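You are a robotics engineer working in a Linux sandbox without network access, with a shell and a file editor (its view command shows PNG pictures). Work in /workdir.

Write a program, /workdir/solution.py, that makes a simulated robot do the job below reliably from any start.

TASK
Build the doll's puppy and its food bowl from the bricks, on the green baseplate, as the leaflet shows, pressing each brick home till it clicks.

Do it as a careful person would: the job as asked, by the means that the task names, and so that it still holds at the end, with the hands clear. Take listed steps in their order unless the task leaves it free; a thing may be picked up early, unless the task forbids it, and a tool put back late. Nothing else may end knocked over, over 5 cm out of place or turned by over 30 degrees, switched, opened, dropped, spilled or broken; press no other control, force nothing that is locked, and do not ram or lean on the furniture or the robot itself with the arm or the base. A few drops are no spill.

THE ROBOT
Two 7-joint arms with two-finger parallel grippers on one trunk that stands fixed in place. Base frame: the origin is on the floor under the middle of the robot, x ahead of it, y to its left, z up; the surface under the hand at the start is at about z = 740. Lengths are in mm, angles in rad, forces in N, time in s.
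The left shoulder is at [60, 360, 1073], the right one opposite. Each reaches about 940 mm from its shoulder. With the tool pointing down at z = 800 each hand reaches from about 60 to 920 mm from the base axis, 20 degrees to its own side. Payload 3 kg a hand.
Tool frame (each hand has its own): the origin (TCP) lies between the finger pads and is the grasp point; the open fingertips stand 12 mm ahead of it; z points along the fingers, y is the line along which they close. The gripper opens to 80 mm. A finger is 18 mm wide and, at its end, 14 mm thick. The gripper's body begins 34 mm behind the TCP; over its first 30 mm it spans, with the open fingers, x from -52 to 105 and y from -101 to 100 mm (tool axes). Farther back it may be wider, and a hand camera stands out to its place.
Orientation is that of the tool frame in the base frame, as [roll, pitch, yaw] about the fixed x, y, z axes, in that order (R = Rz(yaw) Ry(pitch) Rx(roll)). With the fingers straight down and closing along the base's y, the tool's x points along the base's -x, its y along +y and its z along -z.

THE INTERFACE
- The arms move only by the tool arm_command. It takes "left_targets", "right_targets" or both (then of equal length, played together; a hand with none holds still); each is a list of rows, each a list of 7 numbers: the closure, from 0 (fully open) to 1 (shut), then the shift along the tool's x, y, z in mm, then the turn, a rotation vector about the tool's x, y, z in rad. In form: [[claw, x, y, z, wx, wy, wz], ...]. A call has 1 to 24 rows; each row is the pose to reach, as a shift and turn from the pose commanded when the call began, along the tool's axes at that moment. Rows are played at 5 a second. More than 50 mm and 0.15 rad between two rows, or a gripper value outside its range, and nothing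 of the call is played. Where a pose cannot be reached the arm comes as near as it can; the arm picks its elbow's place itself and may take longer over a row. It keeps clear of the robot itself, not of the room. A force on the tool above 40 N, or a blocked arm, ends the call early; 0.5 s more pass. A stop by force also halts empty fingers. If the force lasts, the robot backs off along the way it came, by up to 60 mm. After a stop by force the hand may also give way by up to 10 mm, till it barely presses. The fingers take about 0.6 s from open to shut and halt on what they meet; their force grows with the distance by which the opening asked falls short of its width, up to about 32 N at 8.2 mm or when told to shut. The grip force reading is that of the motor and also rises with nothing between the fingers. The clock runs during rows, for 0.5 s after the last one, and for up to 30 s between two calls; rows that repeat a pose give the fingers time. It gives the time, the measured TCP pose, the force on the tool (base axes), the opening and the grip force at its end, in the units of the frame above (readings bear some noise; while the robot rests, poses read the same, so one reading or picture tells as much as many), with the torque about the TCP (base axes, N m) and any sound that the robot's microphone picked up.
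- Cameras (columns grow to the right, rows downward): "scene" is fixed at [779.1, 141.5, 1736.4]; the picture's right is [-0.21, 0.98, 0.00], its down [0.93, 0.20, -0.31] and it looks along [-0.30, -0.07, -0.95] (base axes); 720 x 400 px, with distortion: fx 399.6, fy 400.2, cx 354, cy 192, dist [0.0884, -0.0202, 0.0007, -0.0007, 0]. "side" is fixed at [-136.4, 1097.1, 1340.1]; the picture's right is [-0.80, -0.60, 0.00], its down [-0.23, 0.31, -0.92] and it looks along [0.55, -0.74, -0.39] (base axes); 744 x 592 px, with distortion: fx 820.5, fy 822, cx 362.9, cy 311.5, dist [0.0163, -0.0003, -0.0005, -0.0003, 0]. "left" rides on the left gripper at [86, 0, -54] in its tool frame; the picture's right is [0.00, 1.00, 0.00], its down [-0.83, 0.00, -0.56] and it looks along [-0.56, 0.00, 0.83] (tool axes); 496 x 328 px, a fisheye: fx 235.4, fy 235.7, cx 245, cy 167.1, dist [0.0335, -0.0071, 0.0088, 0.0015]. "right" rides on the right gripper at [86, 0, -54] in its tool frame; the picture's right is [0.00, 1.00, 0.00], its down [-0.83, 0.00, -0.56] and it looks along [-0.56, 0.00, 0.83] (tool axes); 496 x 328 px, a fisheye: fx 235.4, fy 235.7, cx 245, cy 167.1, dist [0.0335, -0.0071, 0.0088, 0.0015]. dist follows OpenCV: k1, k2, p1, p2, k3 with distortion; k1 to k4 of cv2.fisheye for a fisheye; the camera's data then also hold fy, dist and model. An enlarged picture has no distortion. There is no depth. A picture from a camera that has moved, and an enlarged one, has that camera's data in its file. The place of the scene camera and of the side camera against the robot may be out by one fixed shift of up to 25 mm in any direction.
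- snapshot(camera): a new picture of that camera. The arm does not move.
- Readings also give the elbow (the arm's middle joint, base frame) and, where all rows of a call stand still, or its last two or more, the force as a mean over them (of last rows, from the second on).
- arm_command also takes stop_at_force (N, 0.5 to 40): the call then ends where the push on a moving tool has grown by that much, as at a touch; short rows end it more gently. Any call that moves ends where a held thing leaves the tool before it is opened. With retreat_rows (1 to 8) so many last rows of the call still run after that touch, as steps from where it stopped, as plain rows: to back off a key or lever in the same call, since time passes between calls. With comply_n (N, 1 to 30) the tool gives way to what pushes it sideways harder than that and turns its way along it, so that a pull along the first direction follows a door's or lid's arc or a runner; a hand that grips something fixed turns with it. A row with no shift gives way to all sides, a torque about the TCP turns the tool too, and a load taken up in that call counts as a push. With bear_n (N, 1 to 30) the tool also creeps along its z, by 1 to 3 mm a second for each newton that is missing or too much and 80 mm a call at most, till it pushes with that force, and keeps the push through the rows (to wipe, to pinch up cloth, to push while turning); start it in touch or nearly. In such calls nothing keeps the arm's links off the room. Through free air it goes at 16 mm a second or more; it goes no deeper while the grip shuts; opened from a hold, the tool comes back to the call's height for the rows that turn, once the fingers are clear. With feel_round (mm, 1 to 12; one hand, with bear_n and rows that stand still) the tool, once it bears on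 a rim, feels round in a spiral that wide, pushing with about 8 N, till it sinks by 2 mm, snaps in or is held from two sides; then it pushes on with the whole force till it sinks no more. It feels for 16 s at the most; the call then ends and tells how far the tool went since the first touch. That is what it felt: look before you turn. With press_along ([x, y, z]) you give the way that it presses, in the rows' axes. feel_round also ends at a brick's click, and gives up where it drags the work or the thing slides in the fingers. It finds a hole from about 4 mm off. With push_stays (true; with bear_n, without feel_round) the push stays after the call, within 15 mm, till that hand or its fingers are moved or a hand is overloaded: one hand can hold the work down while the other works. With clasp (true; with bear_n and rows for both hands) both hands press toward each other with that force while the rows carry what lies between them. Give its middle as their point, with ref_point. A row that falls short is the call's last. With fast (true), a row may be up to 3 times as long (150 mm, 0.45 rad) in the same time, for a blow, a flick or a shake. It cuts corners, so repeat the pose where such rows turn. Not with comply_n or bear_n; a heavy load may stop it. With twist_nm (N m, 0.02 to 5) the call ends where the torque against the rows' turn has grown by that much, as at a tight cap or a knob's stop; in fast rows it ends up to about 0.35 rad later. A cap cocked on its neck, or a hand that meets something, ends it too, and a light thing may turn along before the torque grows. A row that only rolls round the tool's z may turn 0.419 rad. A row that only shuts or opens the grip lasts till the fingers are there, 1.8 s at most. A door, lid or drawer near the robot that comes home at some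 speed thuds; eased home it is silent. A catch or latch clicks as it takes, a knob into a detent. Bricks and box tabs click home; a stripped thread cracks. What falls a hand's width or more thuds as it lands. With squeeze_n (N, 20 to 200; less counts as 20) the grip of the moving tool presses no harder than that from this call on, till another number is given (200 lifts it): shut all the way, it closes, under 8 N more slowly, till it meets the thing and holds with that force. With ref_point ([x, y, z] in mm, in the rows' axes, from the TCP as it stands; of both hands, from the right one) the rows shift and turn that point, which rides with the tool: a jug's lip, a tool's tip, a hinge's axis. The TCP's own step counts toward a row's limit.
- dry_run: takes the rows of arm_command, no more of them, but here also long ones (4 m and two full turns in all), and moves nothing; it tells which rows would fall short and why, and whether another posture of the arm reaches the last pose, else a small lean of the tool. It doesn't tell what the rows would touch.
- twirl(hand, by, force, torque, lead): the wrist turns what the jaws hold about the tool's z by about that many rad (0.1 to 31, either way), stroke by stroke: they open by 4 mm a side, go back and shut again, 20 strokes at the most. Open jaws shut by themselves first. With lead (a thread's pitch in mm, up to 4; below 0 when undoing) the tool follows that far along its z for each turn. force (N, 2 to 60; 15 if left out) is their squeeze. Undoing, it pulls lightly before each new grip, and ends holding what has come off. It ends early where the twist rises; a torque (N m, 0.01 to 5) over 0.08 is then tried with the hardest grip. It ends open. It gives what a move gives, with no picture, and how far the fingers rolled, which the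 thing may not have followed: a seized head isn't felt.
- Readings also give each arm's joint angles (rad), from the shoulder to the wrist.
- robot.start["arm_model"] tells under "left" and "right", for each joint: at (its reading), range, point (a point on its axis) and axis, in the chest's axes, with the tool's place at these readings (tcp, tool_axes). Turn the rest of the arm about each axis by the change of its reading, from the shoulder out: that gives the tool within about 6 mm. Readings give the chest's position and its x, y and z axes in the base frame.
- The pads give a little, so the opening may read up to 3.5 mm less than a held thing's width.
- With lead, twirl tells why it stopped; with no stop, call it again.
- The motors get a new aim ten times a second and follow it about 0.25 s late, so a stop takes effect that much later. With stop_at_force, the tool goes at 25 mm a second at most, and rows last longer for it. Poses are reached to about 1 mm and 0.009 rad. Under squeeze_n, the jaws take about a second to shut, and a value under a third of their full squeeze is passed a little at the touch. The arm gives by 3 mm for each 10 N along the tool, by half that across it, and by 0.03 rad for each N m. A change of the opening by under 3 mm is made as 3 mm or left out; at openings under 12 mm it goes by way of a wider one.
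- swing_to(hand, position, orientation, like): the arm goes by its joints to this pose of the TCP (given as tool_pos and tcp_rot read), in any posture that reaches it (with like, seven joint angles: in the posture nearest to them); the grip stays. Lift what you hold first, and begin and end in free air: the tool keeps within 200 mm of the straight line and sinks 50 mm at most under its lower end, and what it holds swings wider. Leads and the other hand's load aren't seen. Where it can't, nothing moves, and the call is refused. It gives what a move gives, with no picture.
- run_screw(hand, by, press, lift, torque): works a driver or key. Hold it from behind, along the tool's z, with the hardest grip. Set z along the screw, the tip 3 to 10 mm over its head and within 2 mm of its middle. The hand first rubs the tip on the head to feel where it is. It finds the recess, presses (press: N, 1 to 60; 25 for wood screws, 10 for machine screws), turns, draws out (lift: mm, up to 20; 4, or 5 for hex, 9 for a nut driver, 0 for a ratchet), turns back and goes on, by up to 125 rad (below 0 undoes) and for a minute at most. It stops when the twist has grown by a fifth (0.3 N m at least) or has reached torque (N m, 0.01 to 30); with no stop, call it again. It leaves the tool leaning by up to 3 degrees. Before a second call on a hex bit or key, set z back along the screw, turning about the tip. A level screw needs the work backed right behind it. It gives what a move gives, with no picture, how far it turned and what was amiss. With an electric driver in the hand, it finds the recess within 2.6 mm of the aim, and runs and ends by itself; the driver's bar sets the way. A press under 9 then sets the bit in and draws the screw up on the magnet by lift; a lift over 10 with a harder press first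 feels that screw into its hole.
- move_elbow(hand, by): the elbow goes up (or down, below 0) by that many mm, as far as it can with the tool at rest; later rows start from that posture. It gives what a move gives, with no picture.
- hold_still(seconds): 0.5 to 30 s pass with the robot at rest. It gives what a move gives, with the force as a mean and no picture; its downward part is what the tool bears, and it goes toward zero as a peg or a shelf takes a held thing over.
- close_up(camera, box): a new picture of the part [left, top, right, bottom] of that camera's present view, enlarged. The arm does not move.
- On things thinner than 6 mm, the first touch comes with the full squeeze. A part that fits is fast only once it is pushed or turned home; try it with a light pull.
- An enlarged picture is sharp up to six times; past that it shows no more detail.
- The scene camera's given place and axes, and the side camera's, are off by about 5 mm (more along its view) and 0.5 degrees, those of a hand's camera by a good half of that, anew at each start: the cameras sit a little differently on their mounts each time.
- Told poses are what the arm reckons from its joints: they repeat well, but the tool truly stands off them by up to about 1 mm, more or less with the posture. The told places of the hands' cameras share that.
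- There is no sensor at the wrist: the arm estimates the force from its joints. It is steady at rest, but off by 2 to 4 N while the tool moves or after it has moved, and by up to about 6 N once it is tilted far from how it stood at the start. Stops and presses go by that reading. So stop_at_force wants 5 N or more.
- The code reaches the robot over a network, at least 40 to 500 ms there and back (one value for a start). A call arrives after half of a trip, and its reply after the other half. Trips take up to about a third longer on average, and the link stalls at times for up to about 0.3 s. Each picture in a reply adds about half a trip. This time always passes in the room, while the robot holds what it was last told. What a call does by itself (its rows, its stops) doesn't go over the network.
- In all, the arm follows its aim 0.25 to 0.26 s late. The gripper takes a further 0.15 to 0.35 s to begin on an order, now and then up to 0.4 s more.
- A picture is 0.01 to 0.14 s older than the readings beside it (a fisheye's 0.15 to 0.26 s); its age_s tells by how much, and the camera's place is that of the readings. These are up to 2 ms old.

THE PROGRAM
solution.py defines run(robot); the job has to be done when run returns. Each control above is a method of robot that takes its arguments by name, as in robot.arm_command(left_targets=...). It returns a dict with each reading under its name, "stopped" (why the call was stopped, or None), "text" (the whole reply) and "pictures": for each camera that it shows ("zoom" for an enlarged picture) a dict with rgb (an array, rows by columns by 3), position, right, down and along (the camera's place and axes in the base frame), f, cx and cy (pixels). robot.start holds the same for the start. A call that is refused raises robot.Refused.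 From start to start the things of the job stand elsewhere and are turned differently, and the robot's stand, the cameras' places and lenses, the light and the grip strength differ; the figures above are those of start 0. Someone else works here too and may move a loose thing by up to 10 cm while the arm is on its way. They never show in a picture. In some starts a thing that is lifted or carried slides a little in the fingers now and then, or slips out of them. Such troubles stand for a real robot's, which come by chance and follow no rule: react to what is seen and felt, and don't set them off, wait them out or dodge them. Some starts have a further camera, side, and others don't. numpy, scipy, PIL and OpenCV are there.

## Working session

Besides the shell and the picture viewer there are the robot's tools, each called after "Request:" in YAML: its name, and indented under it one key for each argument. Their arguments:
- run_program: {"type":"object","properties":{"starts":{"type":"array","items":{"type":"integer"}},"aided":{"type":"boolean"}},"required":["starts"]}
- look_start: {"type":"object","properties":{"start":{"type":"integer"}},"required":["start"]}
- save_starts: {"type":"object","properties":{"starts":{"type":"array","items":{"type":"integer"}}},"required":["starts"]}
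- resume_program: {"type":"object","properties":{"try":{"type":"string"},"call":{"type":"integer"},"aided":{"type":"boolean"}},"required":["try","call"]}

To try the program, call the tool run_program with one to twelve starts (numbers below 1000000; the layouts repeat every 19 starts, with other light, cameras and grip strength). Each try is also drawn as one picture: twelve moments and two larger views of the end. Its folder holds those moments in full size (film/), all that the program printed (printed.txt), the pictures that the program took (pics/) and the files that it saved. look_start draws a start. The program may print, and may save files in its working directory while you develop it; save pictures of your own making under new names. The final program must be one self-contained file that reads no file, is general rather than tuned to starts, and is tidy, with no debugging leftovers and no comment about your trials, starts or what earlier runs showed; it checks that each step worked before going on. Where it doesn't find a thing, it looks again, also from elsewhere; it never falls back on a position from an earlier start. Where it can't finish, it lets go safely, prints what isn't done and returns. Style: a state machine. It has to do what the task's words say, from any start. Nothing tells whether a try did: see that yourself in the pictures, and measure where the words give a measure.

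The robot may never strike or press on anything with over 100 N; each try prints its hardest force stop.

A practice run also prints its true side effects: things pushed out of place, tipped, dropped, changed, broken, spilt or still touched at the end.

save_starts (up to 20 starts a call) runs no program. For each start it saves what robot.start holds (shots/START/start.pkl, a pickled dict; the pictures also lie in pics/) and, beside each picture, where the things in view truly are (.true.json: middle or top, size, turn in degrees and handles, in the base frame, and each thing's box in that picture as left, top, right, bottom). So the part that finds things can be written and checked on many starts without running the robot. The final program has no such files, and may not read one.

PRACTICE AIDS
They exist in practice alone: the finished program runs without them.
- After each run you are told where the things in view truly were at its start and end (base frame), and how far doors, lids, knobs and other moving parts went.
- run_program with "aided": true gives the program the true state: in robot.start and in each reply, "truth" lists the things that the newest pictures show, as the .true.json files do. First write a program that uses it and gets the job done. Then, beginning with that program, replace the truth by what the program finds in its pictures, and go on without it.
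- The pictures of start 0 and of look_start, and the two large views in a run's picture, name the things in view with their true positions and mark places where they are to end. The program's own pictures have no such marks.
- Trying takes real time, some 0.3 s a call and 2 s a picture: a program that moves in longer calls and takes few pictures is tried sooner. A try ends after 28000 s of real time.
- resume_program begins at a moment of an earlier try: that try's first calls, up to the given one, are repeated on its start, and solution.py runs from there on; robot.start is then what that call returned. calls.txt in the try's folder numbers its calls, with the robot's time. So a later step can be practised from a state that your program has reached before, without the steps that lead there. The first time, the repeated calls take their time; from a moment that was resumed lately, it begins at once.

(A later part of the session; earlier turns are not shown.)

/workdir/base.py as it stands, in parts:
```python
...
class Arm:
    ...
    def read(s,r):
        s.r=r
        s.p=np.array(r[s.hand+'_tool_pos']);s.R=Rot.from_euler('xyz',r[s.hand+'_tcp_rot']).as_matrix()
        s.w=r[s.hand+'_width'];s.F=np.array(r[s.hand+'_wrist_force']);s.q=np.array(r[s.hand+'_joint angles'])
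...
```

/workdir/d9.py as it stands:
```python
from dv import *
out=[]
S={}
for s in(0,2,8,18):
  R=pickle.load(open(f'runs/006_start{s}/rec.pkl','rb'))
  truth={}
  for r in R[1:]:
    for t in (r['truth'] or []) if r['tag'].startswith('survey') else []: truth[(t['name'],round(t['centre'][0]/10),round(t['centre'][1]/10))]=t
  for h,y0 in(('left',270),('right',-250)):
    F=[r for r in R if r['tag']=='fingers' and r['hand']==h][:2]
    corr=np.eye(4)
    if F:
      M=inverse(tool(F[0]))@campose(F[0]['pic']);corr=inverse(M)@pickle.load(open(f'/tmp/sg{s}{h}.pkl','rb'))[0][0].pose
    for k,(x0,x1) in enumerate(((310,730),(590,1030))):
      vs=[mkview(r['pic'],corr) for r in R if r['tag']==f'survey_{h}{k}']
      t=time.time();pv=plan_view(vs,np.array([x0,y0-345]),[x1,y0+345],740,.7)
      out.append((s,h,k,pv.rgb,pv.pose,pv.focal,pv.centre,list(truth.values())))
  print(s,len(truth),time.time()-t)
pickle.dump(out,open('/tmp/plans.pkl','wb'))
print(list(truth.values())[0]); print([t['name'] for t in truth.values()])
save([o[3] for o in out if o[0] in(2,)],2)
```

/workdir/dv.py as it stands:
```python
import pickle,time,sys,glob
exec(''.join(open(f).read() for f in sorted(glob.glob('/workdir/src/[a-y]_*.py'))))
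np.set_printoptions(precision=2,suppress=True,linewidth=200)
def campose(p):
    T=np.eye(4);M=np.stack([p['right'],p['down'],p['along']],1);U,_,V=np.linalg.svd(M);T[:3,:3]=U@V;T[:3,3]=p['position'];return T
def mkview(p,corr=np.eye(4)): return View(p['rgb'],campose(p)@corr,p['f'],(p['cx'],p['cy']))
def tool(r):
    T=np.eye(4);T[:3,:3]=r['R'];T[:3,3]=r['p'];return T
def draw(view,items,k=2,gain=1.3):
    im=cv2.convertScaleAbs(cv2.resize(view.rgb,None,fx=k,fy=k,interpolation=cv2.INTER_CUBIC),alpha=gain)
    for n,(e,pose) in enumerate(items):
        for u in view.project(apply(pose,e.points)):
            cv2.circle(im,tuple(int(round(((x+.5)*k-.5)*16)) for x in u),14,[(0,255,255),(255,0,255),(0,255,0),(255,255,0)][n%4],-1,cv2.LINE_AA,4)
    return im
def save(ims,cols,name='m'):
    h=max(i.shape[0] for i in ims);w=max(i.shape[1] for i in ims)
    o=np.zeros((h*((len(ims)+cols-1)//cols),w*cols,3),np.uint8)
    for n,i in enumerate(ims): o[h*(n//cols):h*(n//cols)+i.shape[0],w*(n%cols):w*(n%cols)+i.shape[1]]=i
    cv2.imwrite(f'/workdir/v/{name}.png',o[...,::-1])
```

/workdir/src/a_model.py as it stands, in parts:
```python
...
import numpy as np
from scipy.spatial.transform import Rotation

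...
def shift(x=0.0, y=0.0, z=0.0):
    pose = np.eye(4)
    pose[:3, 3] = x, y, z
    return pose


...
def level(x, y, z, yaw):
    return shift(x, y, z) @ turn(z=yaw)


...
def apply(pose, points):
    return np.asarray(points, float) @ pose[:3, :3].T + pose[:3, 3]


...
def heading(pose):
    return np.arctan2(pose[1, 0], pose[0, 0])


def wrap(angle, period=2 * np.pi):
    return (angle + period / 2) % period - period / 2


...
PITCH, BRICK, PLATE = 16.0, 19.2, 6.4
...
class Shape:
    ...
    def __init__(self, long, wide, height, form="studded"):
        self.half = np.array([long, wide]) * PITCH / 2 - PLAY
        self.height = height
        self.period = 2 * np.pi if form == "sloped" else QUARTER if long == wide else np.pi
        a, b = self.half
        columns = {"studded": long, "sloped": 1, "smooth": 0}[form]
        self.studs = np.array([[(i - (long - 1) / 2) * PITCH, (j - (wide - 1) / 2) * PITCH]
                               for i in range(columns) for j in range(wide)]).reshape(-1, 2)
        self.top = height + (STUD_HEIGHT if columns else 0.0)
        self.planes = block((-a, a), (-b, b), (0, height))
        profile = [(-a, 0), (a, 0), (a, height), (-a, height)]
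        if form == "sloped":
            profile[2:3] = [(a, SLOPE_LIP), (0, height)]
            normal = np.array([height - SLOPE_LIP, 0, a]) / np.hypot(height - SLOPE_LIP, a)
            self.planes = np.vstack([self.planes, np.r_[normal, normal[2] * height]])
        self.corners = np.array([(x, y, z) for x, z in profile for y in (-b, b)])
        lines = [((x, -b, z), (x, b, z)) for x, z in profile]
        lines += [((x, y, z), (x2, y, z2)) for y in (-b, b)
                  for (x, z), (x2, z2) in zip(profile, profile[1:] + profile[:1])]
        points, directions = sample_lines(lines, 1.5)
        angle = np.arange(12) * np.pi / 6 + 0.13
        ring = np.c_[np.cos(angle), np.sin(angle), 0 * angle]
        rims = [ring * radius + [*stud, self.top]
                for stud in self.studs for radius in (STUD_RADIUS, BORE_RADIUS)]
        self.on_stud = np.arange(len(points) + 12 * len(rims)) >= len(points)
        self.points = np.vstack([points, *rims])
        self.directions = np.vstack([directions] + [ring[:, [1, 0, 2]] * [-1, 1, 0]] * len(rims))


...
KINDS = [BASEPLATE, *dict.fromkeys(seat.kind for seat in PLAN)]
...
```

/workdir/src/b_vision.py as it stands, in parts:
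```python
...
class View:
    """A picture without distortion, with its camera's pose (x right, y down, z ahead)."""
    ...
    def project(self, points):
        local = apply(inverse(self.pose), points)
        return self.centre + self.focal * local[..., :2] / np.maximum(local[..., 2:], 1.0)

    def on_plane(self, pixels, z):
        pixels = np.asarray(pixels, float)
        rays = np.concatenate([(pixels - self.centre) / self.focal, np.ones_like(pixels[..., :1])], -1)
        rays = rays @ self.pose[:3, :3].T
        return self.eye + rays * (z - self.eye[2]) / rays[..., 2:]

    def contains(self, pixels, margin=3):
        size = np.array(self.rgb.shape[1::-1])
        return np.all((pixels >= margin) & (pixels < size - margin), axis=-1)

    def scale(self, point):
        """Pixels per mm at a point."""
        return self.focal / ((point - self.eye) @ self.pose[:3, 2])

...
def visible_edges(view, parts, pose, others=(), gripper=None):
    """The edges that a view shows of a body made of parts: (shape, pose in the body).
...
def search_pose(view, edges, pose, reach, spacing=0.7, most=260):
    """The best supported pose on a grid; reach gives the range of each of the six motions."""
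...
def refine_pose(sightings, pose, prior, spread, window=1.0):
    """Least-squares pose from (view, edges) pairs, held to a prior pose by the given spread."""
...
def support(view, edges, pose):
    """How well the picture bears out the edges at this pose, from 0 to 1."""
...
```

```bash
cd /workdir; cat >> src/c_finding.py <<'E'
# Each colour as it looks beside wood of the first colour, with its range from shade to full light.
PALETTE = [("wood", (170, 135, 100), 0.5, 1.5), ("wood", (112, 80, 56), 0.65, 1.2),
           ("white", (176, 158, 154), 0.5, 1.6), ("orange", (178, 63, 7), 0.6, 1.45),
           ("yellow", (190, 113, 4), 0.55, 1.45), ("brown", (86, 37, 17), 0.4, 1.4),
           ("red", (125, 9, 8), 0.35, 1.6), ("pink", (195, 80, 112), 0.5, 1.4),
           ("blue", (14, 34, 105), 0.35, 1.7), ("green", (14, 70, 22), 0.4, 1.8),
           ("black", (29, 21, 23), 0.3, 1.8)]
COLOURS = [*dict.fromkeys(entry[0] for entry in PALETTE), "unseen"]
WOOD, UNSEEN = COLOURS.index("wood"), COLOURS.index("unseen")


def colour_table():
    """The nearest palette colour for every RGB value, in steps of four."""
    samples = [(COLOURS.index(name), np.array(rgb) * light) for name, rgb, dim, bright in PALETTE
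               for light in np.geomspace(dim, bright, 14)]
    tree = cKDTree(np.log(np.array([rgb for _, rgb in samples]) + 30.0))
    cube = np.moveaxis(np.mgrid[2:320:4, 2:320:4, 2:320:4], 0, -1)
    return np.array([index for index, _ in samples], np.uint8)[tree.query(np.log(cube + 30.0))[1]]


COLOUR_TABLE = colour_table()


def wood_colour(rgb):
    """The table's colour in a picture that shows a good deal of it."""
    pixels = cv2.blur(rgb, (5, 5))[::4, ::4].reshape(-1, 3).astype(float)
    pixels = pixels[(pixels.min(1) > 20) & (pixels.max(1) < 250)]
    tint = np.log(pixels[:, [0, 2]] / pixels[:, 1:2])
    middle = np.array([0.28, -0.33])
    for radius in (0.17, 0.13, 0.1, 0.1):
        near = np.linalg.norm(tint - middle, axis=1) < radius
        if near.sum() < 50:
            return np.array(PALETTE[0][1], float)
        middle = np.median(tint[near], axis=0)
    return np.median(pixels[near], axis=0)


def colour_labels(rgb):
    balanced = cv2.GaussianBlur(rgb, (0, 0), 1.0) * (PALETTE[0][1] / wood_colour(rgb))
    steps = np.minimum(balanced / 4, len(COLOUR_TABLE) - 1).astype(int)
    labels = cv2.medianBlur(COLOUR_TABLE[steps[..., 0], steps[..., 1], steps[..., 2]], 5)
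    labels[cv2.dilate(np.uint8(~rgb.any(-1)), disc(2)) > 0] = UNSEEN
    return labels


def disc(radius):
    return cv2.getStructuringElement(cv2.MORPH_ELLIPSE, (2 * int(round(radius)) + 1,) * 2)


def outline(view, shape, pose):
    return cv2.convexHull(np.rint(view.project(apply(pose, shape.hull))).astype(np.int32))[:, 0]


def silhouette(view, shape, pose):
    return cv2.fillConvexPoly(np.zeros(view.rgb.shape[:2], np.uint8), outline(view, shape, pose), 1)


@dataclass(eq=False)
class Piece:
    kind: Kind
    pose: np.ndarray
    score: float = 1.0

    @property
    def body(self):
        return self.kind.shape, self.pose


def match_outline(plan, blob, shape, z):
    """The upright poses in which a shape's outline covers a blob best."""
    rows, columns = np.nonzero(blob)
    spot = plan.on_plane([columns.mean(), rows.mean()], z + shape.height / 2)
    pad = int(np.linalg.norm(shape.half) * plan.scale(spot)) + 25
    gain = np.float32(blob[rows.min():rows.max() + 1, columns.min():columns.max() + 1]) - 0.5
    gain = cv2.copyMakeBorder(gain, pad, pad, pad, pad, cv2.BORDER_CONSTANT, value=-0.5)[::2, ::2]
    corner = np.array([columns.min(), rows.min()]) - pad
    poses, scores = [], []
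    for yaw in np.arange(0, shape.period, np.pi / 24):
        pose = level(*spot[:2], z, yaw)
        polygon = outline(plan, shape, pose)
        origin = polygon.min(0)
        stamp = np.zeros((np.ptp(polygon, axis=0) // 2 + 1)[::-1], np.float32)
        cv2.fillConvexPoly(stamp, (polygon - origin) // 2, 1.0)
        _, score, _, at = cv2.minMaxLoc(cv2.matchTemplate(gain, stamp, cv2.TM_CCORR))
        slide = plan.on_plane([corner + 2 * np.array(at), origin], z + shape.height / 2)
        poses.append(shift(*(slide[0] - slide[1])) @ pose)
        scores.append(score)
    scores = np.array(scores)
    peaks = np.flatnonzero((scores >= np.roll(scores, 1)) & (scores > np.roll(scores, -1)))
    return [poses[i] for i in sorted(peaks, key=lambda i: -scores[i])[:4] if scores[i] > 0.75 * scores.max()]


def fit_upright(view, kind, pose, reach, others=(), gripper=None):
    """A piece standing on the table near a pose, scored by its outer edges and its studs."""
    parts = [(kind.shape, np.eye(4))]
    edges = visible_edges(view, parts, pose, others, gripper)
    if len(edges) < 20:
        return Piece(kind, pose, 0.0)
    spacing = max(0.7, reach / 8)
    pose = search_pose(view, edges, pose, [reach, reach, 0, 0, 0, 0.1], spacing)
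    edges = visible_edges(view, parts, pose, others, gripper)
    if len(edges) < 20:
        return Piece(kind, pose, 0.0)
    pose = refine_pose([(view, edges)], pose, pose, [3, 3, 1e-3, 1e-5, 1e-5, 0.2], 1.5 * spacing)
    groups = [group for group in (edges[edges.on_stud], edges[~edges.on_stud]) if len(group) >= 8]
    return Piece(kind, pose, float(np.mean([support(view, group, pose) for group in groups])))


def find_pieces(plan, labels, z, kinds):
    """The pieces of these kinds that stand on the wood in a plan view."""
    scale = plan.scale(np.r_[plan.eye[:2], z])
    found = []
    for colour in dict.fromkeys(kind.colour for kind in kinds):
        alike = [kind for kind in kinds if kind.colour == colour]
        areas = [4 * kind.shape.half.prod() * scale ** 2 for kind in alike]
        mask = cv2.morphologyEx(np.uint8(labels == COLOURS.index(colour)), cv2.MORPH_CLOSE, disc(2 * scale))
        for _ in range(3):
            mask = cv2.morphologyEx(mask, cv2.MORPH_OPEN, disc(3 * scale))
            count, blobs, stats, _ = cv2.connectedComponentsWithStats(mask)
            mask[:] = 0
            for index in range(1, count):
                if not 0.5 * min(areas) < stats[index, cv2.CC_STAT_AREA] < 4 * max(areas):
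                    continue
                blob = np.uint8(blobs == index)
                piece = explain_blob(plan, labels, blob, z, alike)
                if piece is not None:
                    found.append(piece)
                    mask |= blob & (1 - cv2.dilate(silhouette(plan, *piece.body), disc(2 * scale)))
    return found


def explain_blob(plan, labels, blob, z, kinds):
    """The piece that accounts best for a blob of colour, if any does."""
    scale = plan.scale(np.r_[plan.eye[:2], z])
    best = None
    for kind in kinds:
        if blob.sum() < 0.5 * 4 * kind.shape.half.prod() * scale ** 2:
            continue
        for pose in match_outline(plan, blob, kind.shape, z):
            piece = fit_upright(plan, kind, pose, 2.5)
            inside = silhouette(plan, *piece.body)
            rim = cv2.dilate(inside, disc(5 * scale)) > cv2.dilate(inside, disc(1.5 * scale))
            whole = plan.contains(outline(plan, *piece.body)).all()
            if not whole or np.mean(labels[rim] == WOOD) < 0.35 or np.mean(labels[rim] == UNSEEN) > 0.1:
                continue
            piece.score *= blob[inside > 0].mean() * (1 - blob[rim].mean())
            if piece.score > 0.25 and (best is None or piece.score > best.score):
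                best = piece
    return best


E
python3 - <<'E'
s=open('/workdir/src/a_model.py').read()
s=s.replace("from scipy.spatial.transform","from scipy.spatial import cKDTree\nfrom scipy.spatial.transform")
s=s.replace("""        self.directions = np.vstack([directions] +""","""        self.hull = np.vstack([self.corners, *rims[::2]])
        self.directions = np.vstack([directions] +""")
open('/workdir/src/a_model.py','w').write(s)
E
cat >> dv.py <<'E'
LC=np.array([(200,170,120),(255,255,255),(255,120,0),(255,230,0),(110,50,10),(220,0,0),(255,100,200),(0,0,255),(0,160,0),(30,30,30),(90,0,90)],np.uint8)
def annotate(pv,found,labels=None):
    im=cv2.convertScaleAbs(pv.rgb,alpha=1.2) if labels is None else LC[labels]
    im=np.ascontiguousarray(im)
    for p in found:
        o=outline(pv,*p.body);cv2.polylines(im,[o],True,(0,255,255),1)
        cv2.putText(im,'%s %.2f'%(p.kind.name,p.score),(int(o[:,0].min())-20,int(o[:,1].min())-3),0,.42,(0,0,160),1,cv2.LINE_AA)
    return im
E
cat > d11.py <<'E'
from dv import *
from collections import Counter
ims=[]
for s,h,k,rgb,pose,f,c,truth in pickle.load(open('/tmp/plans.pkl','rb')):
    pv=View(rgb,pose,f,c);t=time.time();L=colour_labels(rgb);F=find_pieces(pv,L,740,KINDS)
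    print(s,h,k,wood_colour(rgb),len(F),'%.1fs'%(time.time()-t),np.array(sorted(p.score for p in F)))
    if s==int(sys.argv[1]): ims.append(annotate(pv,F,L))
save(ims,2)
E
python3 d11.py 8
```

```text
0 left 0 [121. 101.  78.] 11 1.6s [0.35 0.41 0.49 0.53 0.54 0.54 0.55 0.55 0.56 0.57 0.59]
0 left 1 [115.  94.  72.] 6 1.1s [0.4  0.41 0.45 0.47 0.48 0.59]
0 right 0 [116.  85.  62.] 9 1.5s [0.36 0.36 0.43 0.44 0.47 0.51 0.53 0.56 0.65]
0 right 1 [123.  92.  68.] 4 0.7s [0.38 0.45 0.47 0.52]
2 left 0 [170. 139. 116.] 5 0.9s [0.44 0.44 0.52 0.53 0.57]
2 left 1 [164. 134. 112.] 8 1.0s [0.37 0.41 0.43 0.46 0.51 0.53 0.56 0.67]
2 right 0 [142. 115.  88.] 7 0.8s [0.45 0.45 0.47 0.5  0.57 0.57 0.59]
2 right 1 [140. 114.  89.] 6 1.2s [0.48 0.49 0.58 0.58 0.61 0.65]
8 left 0 [147. 113.  79.] 9 1.5s [0.33 0.34 0.4  0.43 0.47 0.5  0.51 0.53 0.54]
8 left 1 [140. 108.  75.] 6 1.2s [0.43 0.43 0.45 0.45 0.46 0.52]
8 right 0 [132.  98.  66.] 6 1.1s [0.27 0.3  0.39 0.43 0.49 0.53]
8 right 1 [138. 104.  71.] 4 1.2s [0.4  0.45 0.46 0.54]
18 left 0 [153. 122.  93.] 7 1.4s [0.25 0.38 0.4  0.42 0.43 0.45 0.46]
18 left 1 [153. 122.  95.] 8 1.3s [0.37 0.4  0.42 0.44 0.51 0.52 0.53 0.57]
18 right 0 [131. 103.  75.] 5 1.4s [0.48 0.5  0.51 0.54 0.62]
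18 right 1 [126.  99.  74.] 7 1.2s [0.4  0.45 0.48 0.54 0.61 0.64 0.68]
```

View /workdir/v/m.png

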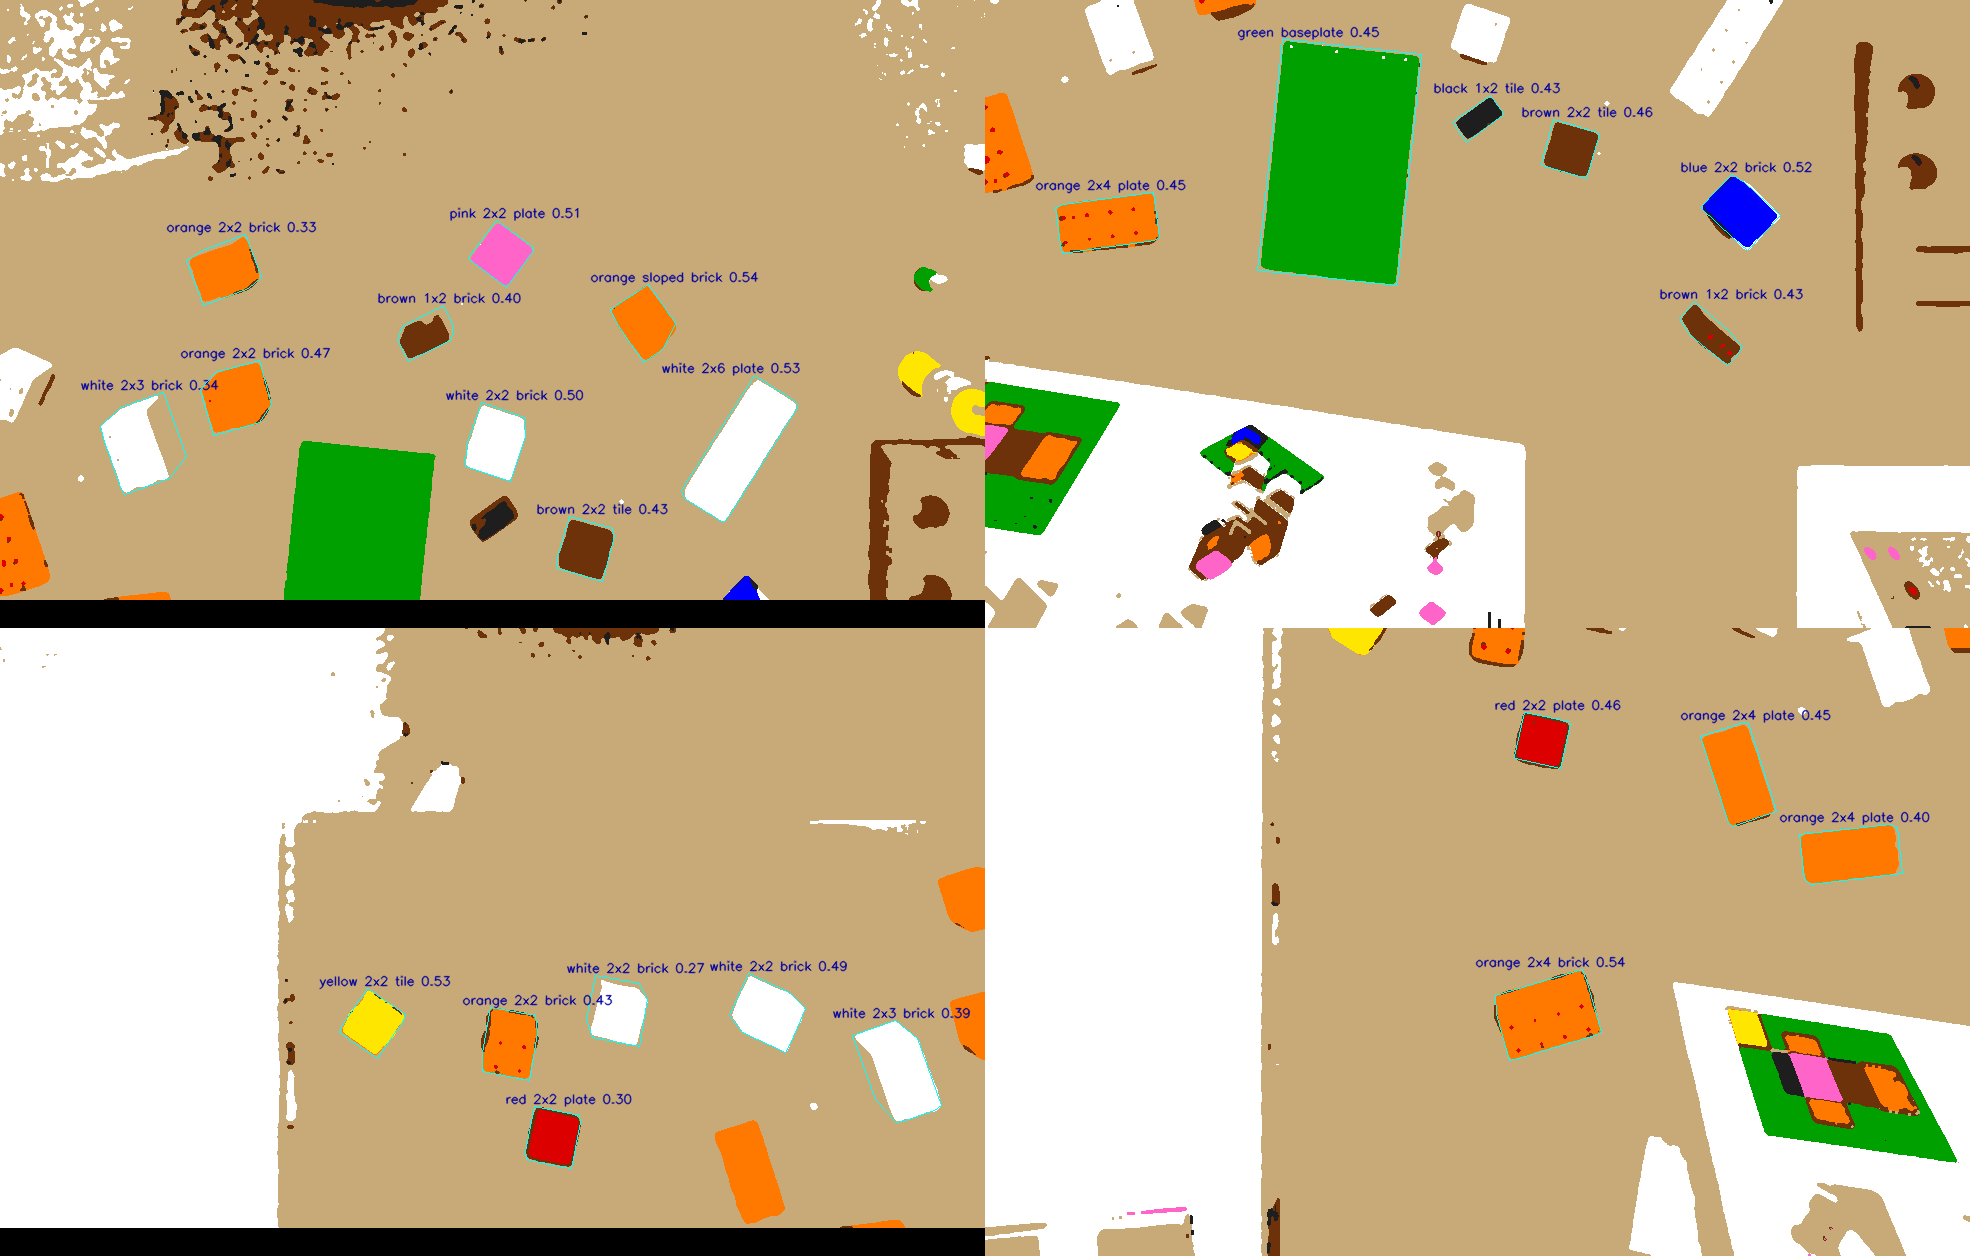

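```bash
cd /workdir; python3 - <<'E'
s=open('/workdir/src/b_vision.py').read()
s=s.replace('''    def scale(self, point):''','''    def crop(self, rows, columns):
        return View(self.rgb[rows, columns], self.pose, self.focal,
                    self.centre - [columns.start, rows.start])

    def scale(self, point):''')
open('/workdir/src/b_vision.py','w').write(s)
s=open('/workdir/src/c_finding.py').read()
i=s.index('def find_pieces')
s=s[:i]+'''def find_pieces(plan, labels, z):
    """The pieces that stand on the wood in a plan view."""
    scale = plan.scale(np.r_[plan.eye[:2], z])
    found = []
    for family in FAMILIES:
        kinds = [kind for kind in KINDS if kind.colour in family]
        areas = [kind.shape.area * scale ** 2 for kind in kinds]
        mask = np.uint8(np.isin(labels, [COLOURS.index(colour) for colour in family]))
        mask = cv2.morphologyEx(mask, cv2.MORPH_CLOSE, disc(1.5 * scale))
        for _ in range(3):
            mask = cv2.morphologyEx(mask, cv2.MORPH_OPEN, disc(3 * scale))
            _, blobs, stats, _ = cv2.connectedComponentsWithStats(mask)
            mask[:] = 0
            for index, (left, top, width, height, area) in enumerate(stats[1:], 1):
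                if not 0.5 * min(areas) < area < 4 * max(areas):
                    continue
                margin = int(30 * scale)
                window = (slice(max(top - margin, 0), top + height + margin),
                          slice(max(left - margin, 0), left + width + margin))
                view, blob = plan.crop(*window), np.uint8(blobs[window] == index)
                pieces = explain_blob(view, labels[window], blob, z, kinds)
                best = max(pieces, key=lambda piece: piece.score, default=None)
                if best is not None and best.score > FAINT:
                    found.append(best)
                    mask[window] |= blob > cv2.dilate(silhouette(view, *best.body), disc(2 * scale))
    return found


def explain_blob(plan, labels, blob, z, kinds):
    """The pieces that may account for a blob of colour, scored by edges, colour and extent."""
    scale = plan.scale(np.r_[plan.eye[:2], z])
    for kind in kinds:
        if blob.sum() < 0.5 * kind.shape.area * scale ** 2:
            continue
        for pose in match_outline(plan, blob, kind.shape, z):
            piece = fit_upright(plan, kind, pose, 3.0)
            if not plan.contains(outline(plan, *piece.body)).all():
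                continue
            inside = silhouette(plan, *piece.body)
            rim = cv2.dilate(inside, disc(5 * scale)) > cv2.dilate(inside, disc(1.5 * scale))
            if np.mean(labels[rim] == WOOD) < 0.35 or np.mean(labels[rim] == UNSEEN) > 0.1:
                continue
            own_colour = np.mean(labels[inside > 0] == COLOURS.index(kind.colour))
            piece.score *= (0.3 + 0.45 * blob[inside > 0].mean() + 0.25 * own_colour) * (1 - blob[rim].mean())
            yield piece


'''
s=s.replace('''WOOD, UNSEEN = COLOURS.index("wood"), COLOURS.index("unseen")
''','''WOOD, UNSEEN = COLOURS.index("wood"), COLOURS.index("unseen")
FAMILIES = [("white",), ("orange",), ("yellow",), ("brown", "black"), ("red",), ("pink",), ("blue",),
            ("green",)]
FAINT = 0.25
''')
open('/workdir/src/c_finding.py','w').write(s)
s=open('/workdir/src/a_model.py').read()
s=s.replace("""        self.height = height
""","""        self.height, self.area = height, long * wide * PITCH ** 2
""")
open('/workdir/src/a_model.py','w').write(s)
E
sed -i 's/740,.7)/740,.5)/' d9.py; python3 d9.py >/dev/null
cat > d11.py <<'E'
from dv import *
import dv
from collections import Counter
ims=[]
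orig=explain_blob
LOG=[]
def eb(*a):
    r=list(orig(*a));r.sort(key=lambda p:-p.score)
    if r:
        o=[p for p in r if p.kind is not r[0].kind or abs(wrap(heading(p.pose)-heading(r[0].pose),p.kind.shape.period))>.2]
        LOG.append((r[0].score,r[0].kind.name,o[0].score if o else 0,o[0].kind.name if o else ''))
    return r
dv.explain_blob=eb
for s,h,k,rgb,pose,f,c,truth in pickle.load(open('/tmp/plans.pkl','rb')):
    pv=View(rgb,pose,f,c);t=time.time();L=colour_labels(rgb);F=find_pieces(pv,L,740)
    print(s,h,k,len(F),'%.1fs'%(time.time()-t),np.array(sorted(p.score for p in F)))
    if s==int(sys.argv[1]): ims.append(cv2.resize(annotate(pv,F),None,fx=.7,fy=.7,interpolation=cv2.INTER_AREA))
for l in LOG:
    if l[0]<.35 or l[2]>.7*l[0]: print('%.2f %s | %.2f %s'%l)
save(ims,2)
E
python3 d11.py 18
```

```text
0 left 0 11 1.9s [0.42 0.45 0.53 0.54 0.58 0.61 0.62 0.63 0.63 0.67 0.67]
0 left 1 5 1.3s [0.46 0.49 0.5  0.58 0.67]
0 right 0 10 1.6s [0.25 0.25 0.36 0.37 0.44 0.48 0.51 0.53 0.61 0.62]
0 right 1 4 0.9s [0.37 0.39 0.45 0.54]
2 left 0 5 1.1s [0.52 0.57 0.59 0.59 0.6 ]
2 left 1 8 1.2s [0.38 0.43 0.48 0.57 0.58 0.64 0.65 0.67]
2 right 0 7 1.1s [0.44 0.52 0.54 0.56 0.61 0.64 0.67]
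2 right 1 6 1.4s [0.5  0.52 0.54 0.59 0.62 0.75]
8 left 0 10 1.7s [0.34 0.39 0.42 0.43 0.46 0.48 0.57 0.57 0.59 0.64]
8 left 1 7 1.5s [0.36 0.38 0.4  0.42 0.48 0.5  0.81]
8 right 0 6 1.0s [0.34 0.37 0.4  0.43 0.45 0.51]
8 right 1 4 1.2s [0.29 0.42 0.43 0.47]
18 left 0 7 1.5s [0.32 0.33 0.38 0.46 0.52 0.53 0.54]
18 left 1 8 1.3s [0.3  0.34 0.4  0.41 0.48 0.56 0.58 0.59]
18 right 0 5 1.3s [0.48 0.54 0.55 0.61 0.72]
18 right 1 7 1.3s [0.33 0.48 0.54 0.56 0.61 0.62 0.65]
0.62 orange 2x2 brick | 0.51 orange sloped brick
0.53 orange 2x2 brick | 0.45 orange sloped brick
0.07 black 1x2 tile | 0.00 
0.16 black 1x2 tile | 0.08 brown 1x2 brick
0.09 brown 1x2 brick | 0.08 brown 2x2 tile
0.46 orange 2x2 brick | 0.35 orange sloped brick
0.07 black 1x2 tile | 0.00 
0.21 brown 2x2 tile | 0.09 brown 1x2 brick
0.22 blue 2x2 brick | 0.08 blue 2x2 brick
0.15 white 2x6 plate | 0.00 
0.09 white 2x2 brick | 0.03 white 2x3 brick
0.44 orange 2x2 brick | 0.37 orange sloped brick
0.21 orange sloped brick | 0.18 orange 2x2 brick
0.25 brown 2x2 tile | 0.10 black 1x2 tile
0.10 black 1x2 tile | 0.00 
0.14 black 1x2 tile | 0.00 
0.25 brown 2x2 tile | 0.00 
0.45 orange 2x2 brick | 0.38 orange sloped brick
0.54 orange sloped brick | 0.54 orange 2x2 brick
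0.13 black 1x2 tile | 0.09 brown 1x2 brick
0.09 brown 2x2 tile | 0.00 
0.05 black 1x2 tile | 0.00 
0.57 white 2x3 brick | 0.42 white 2x2 brick
0.59 orange 2x2 brick | 0.52 orange sloped brick
0.03 brown 1x2 brick | 0.02 black 1x2 tile
0.03 brown 1x2 brick | 0.00 
0.61 orange 2x2 brick | 0.48 orange sloped brick
0.56 orange 2x2 brick | 0.46 orange sloped brick
0.52 orange sloped brick | 0.50 orange 2x2 brick
0.10 white 2x3 brick | 0.00 
0.34 orange 2x2 brick | 0.30 orange sloped brick
0.46 orange 2x2 brick | 0.39 orange sloped brick
0.19 black 1x2 tile | 0.09 brown 1x2 brick
0.09 black 1x2 tile | 0.00 
0.11 white 2x3 brick | 0.08 white 2x2 brick
0.07 white 2x6 plate | 0.05 white 2x6 plate
0.17 black 1x2 tile | 0.08 black 1x2 tile
0.09 black 1x2 tile | 0.05 black 1x2 tile
0.07 black 1x2 tile | 0.06 black 1x2 tile
0.48 brown 1x2 brick | 0.34 black 1x2 tile
0.06 white 2x2 brick | 0.05 white 2x2 brick
0.40 white 2x3 brick | 0.31 white 2x2 brick
0.37 orange sloped brick | 0.37 orange sloped brick
0.21 orange sloped brick | 0.17 orange 2x2 brick
0.34 red 2x2 plate | 0.00 
0.06 white 2x2 brick | 0.00 
0.29 orange 2x4 plate | 0.16 orange 2x4 brick
0.04 white 2x2 brick | 0.00 
0.07 white 2x3 brick | 0.00 
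0.06 white 2x2 brick | 0.00 
0.20 orange 2x2 brick | 0.18 orange sloped brick
0.38 orange 2x2 brick | 0.32 orange sloped brick
0.33 black 1x2 tile | 0.12 brown 1x2 brick
0.32 brown 1x2 brick | 0.29 black 1x2 tile
0.07 white 2x2 brick | 0.04 white 2x3 brick
0.10 orange sloped brick | 0.07 orange 2x2 brick
0.30 yellow 2x2 tile | 0.00 
0.34 blue 2x2 brick | 0.00 
0.18 white 2x3 brick | 0.17 white 2x2 brick
0.05 white 2x3 brick | 0.04 white 2x3 brick
0.54 orange 2x2 brick | 0.50 orange sloped brick
0.48 orange 2x2 brick | 0.38 orange sloped brick
0.08 white 2x6 plate | 0.00 
0.48 orange sloped brick | 0.45 orange sloped brick
0.56 orange 2x2 brick | 0.52 orange sloped brick
0.33 yellow 2x2 tile | 0.00 
```

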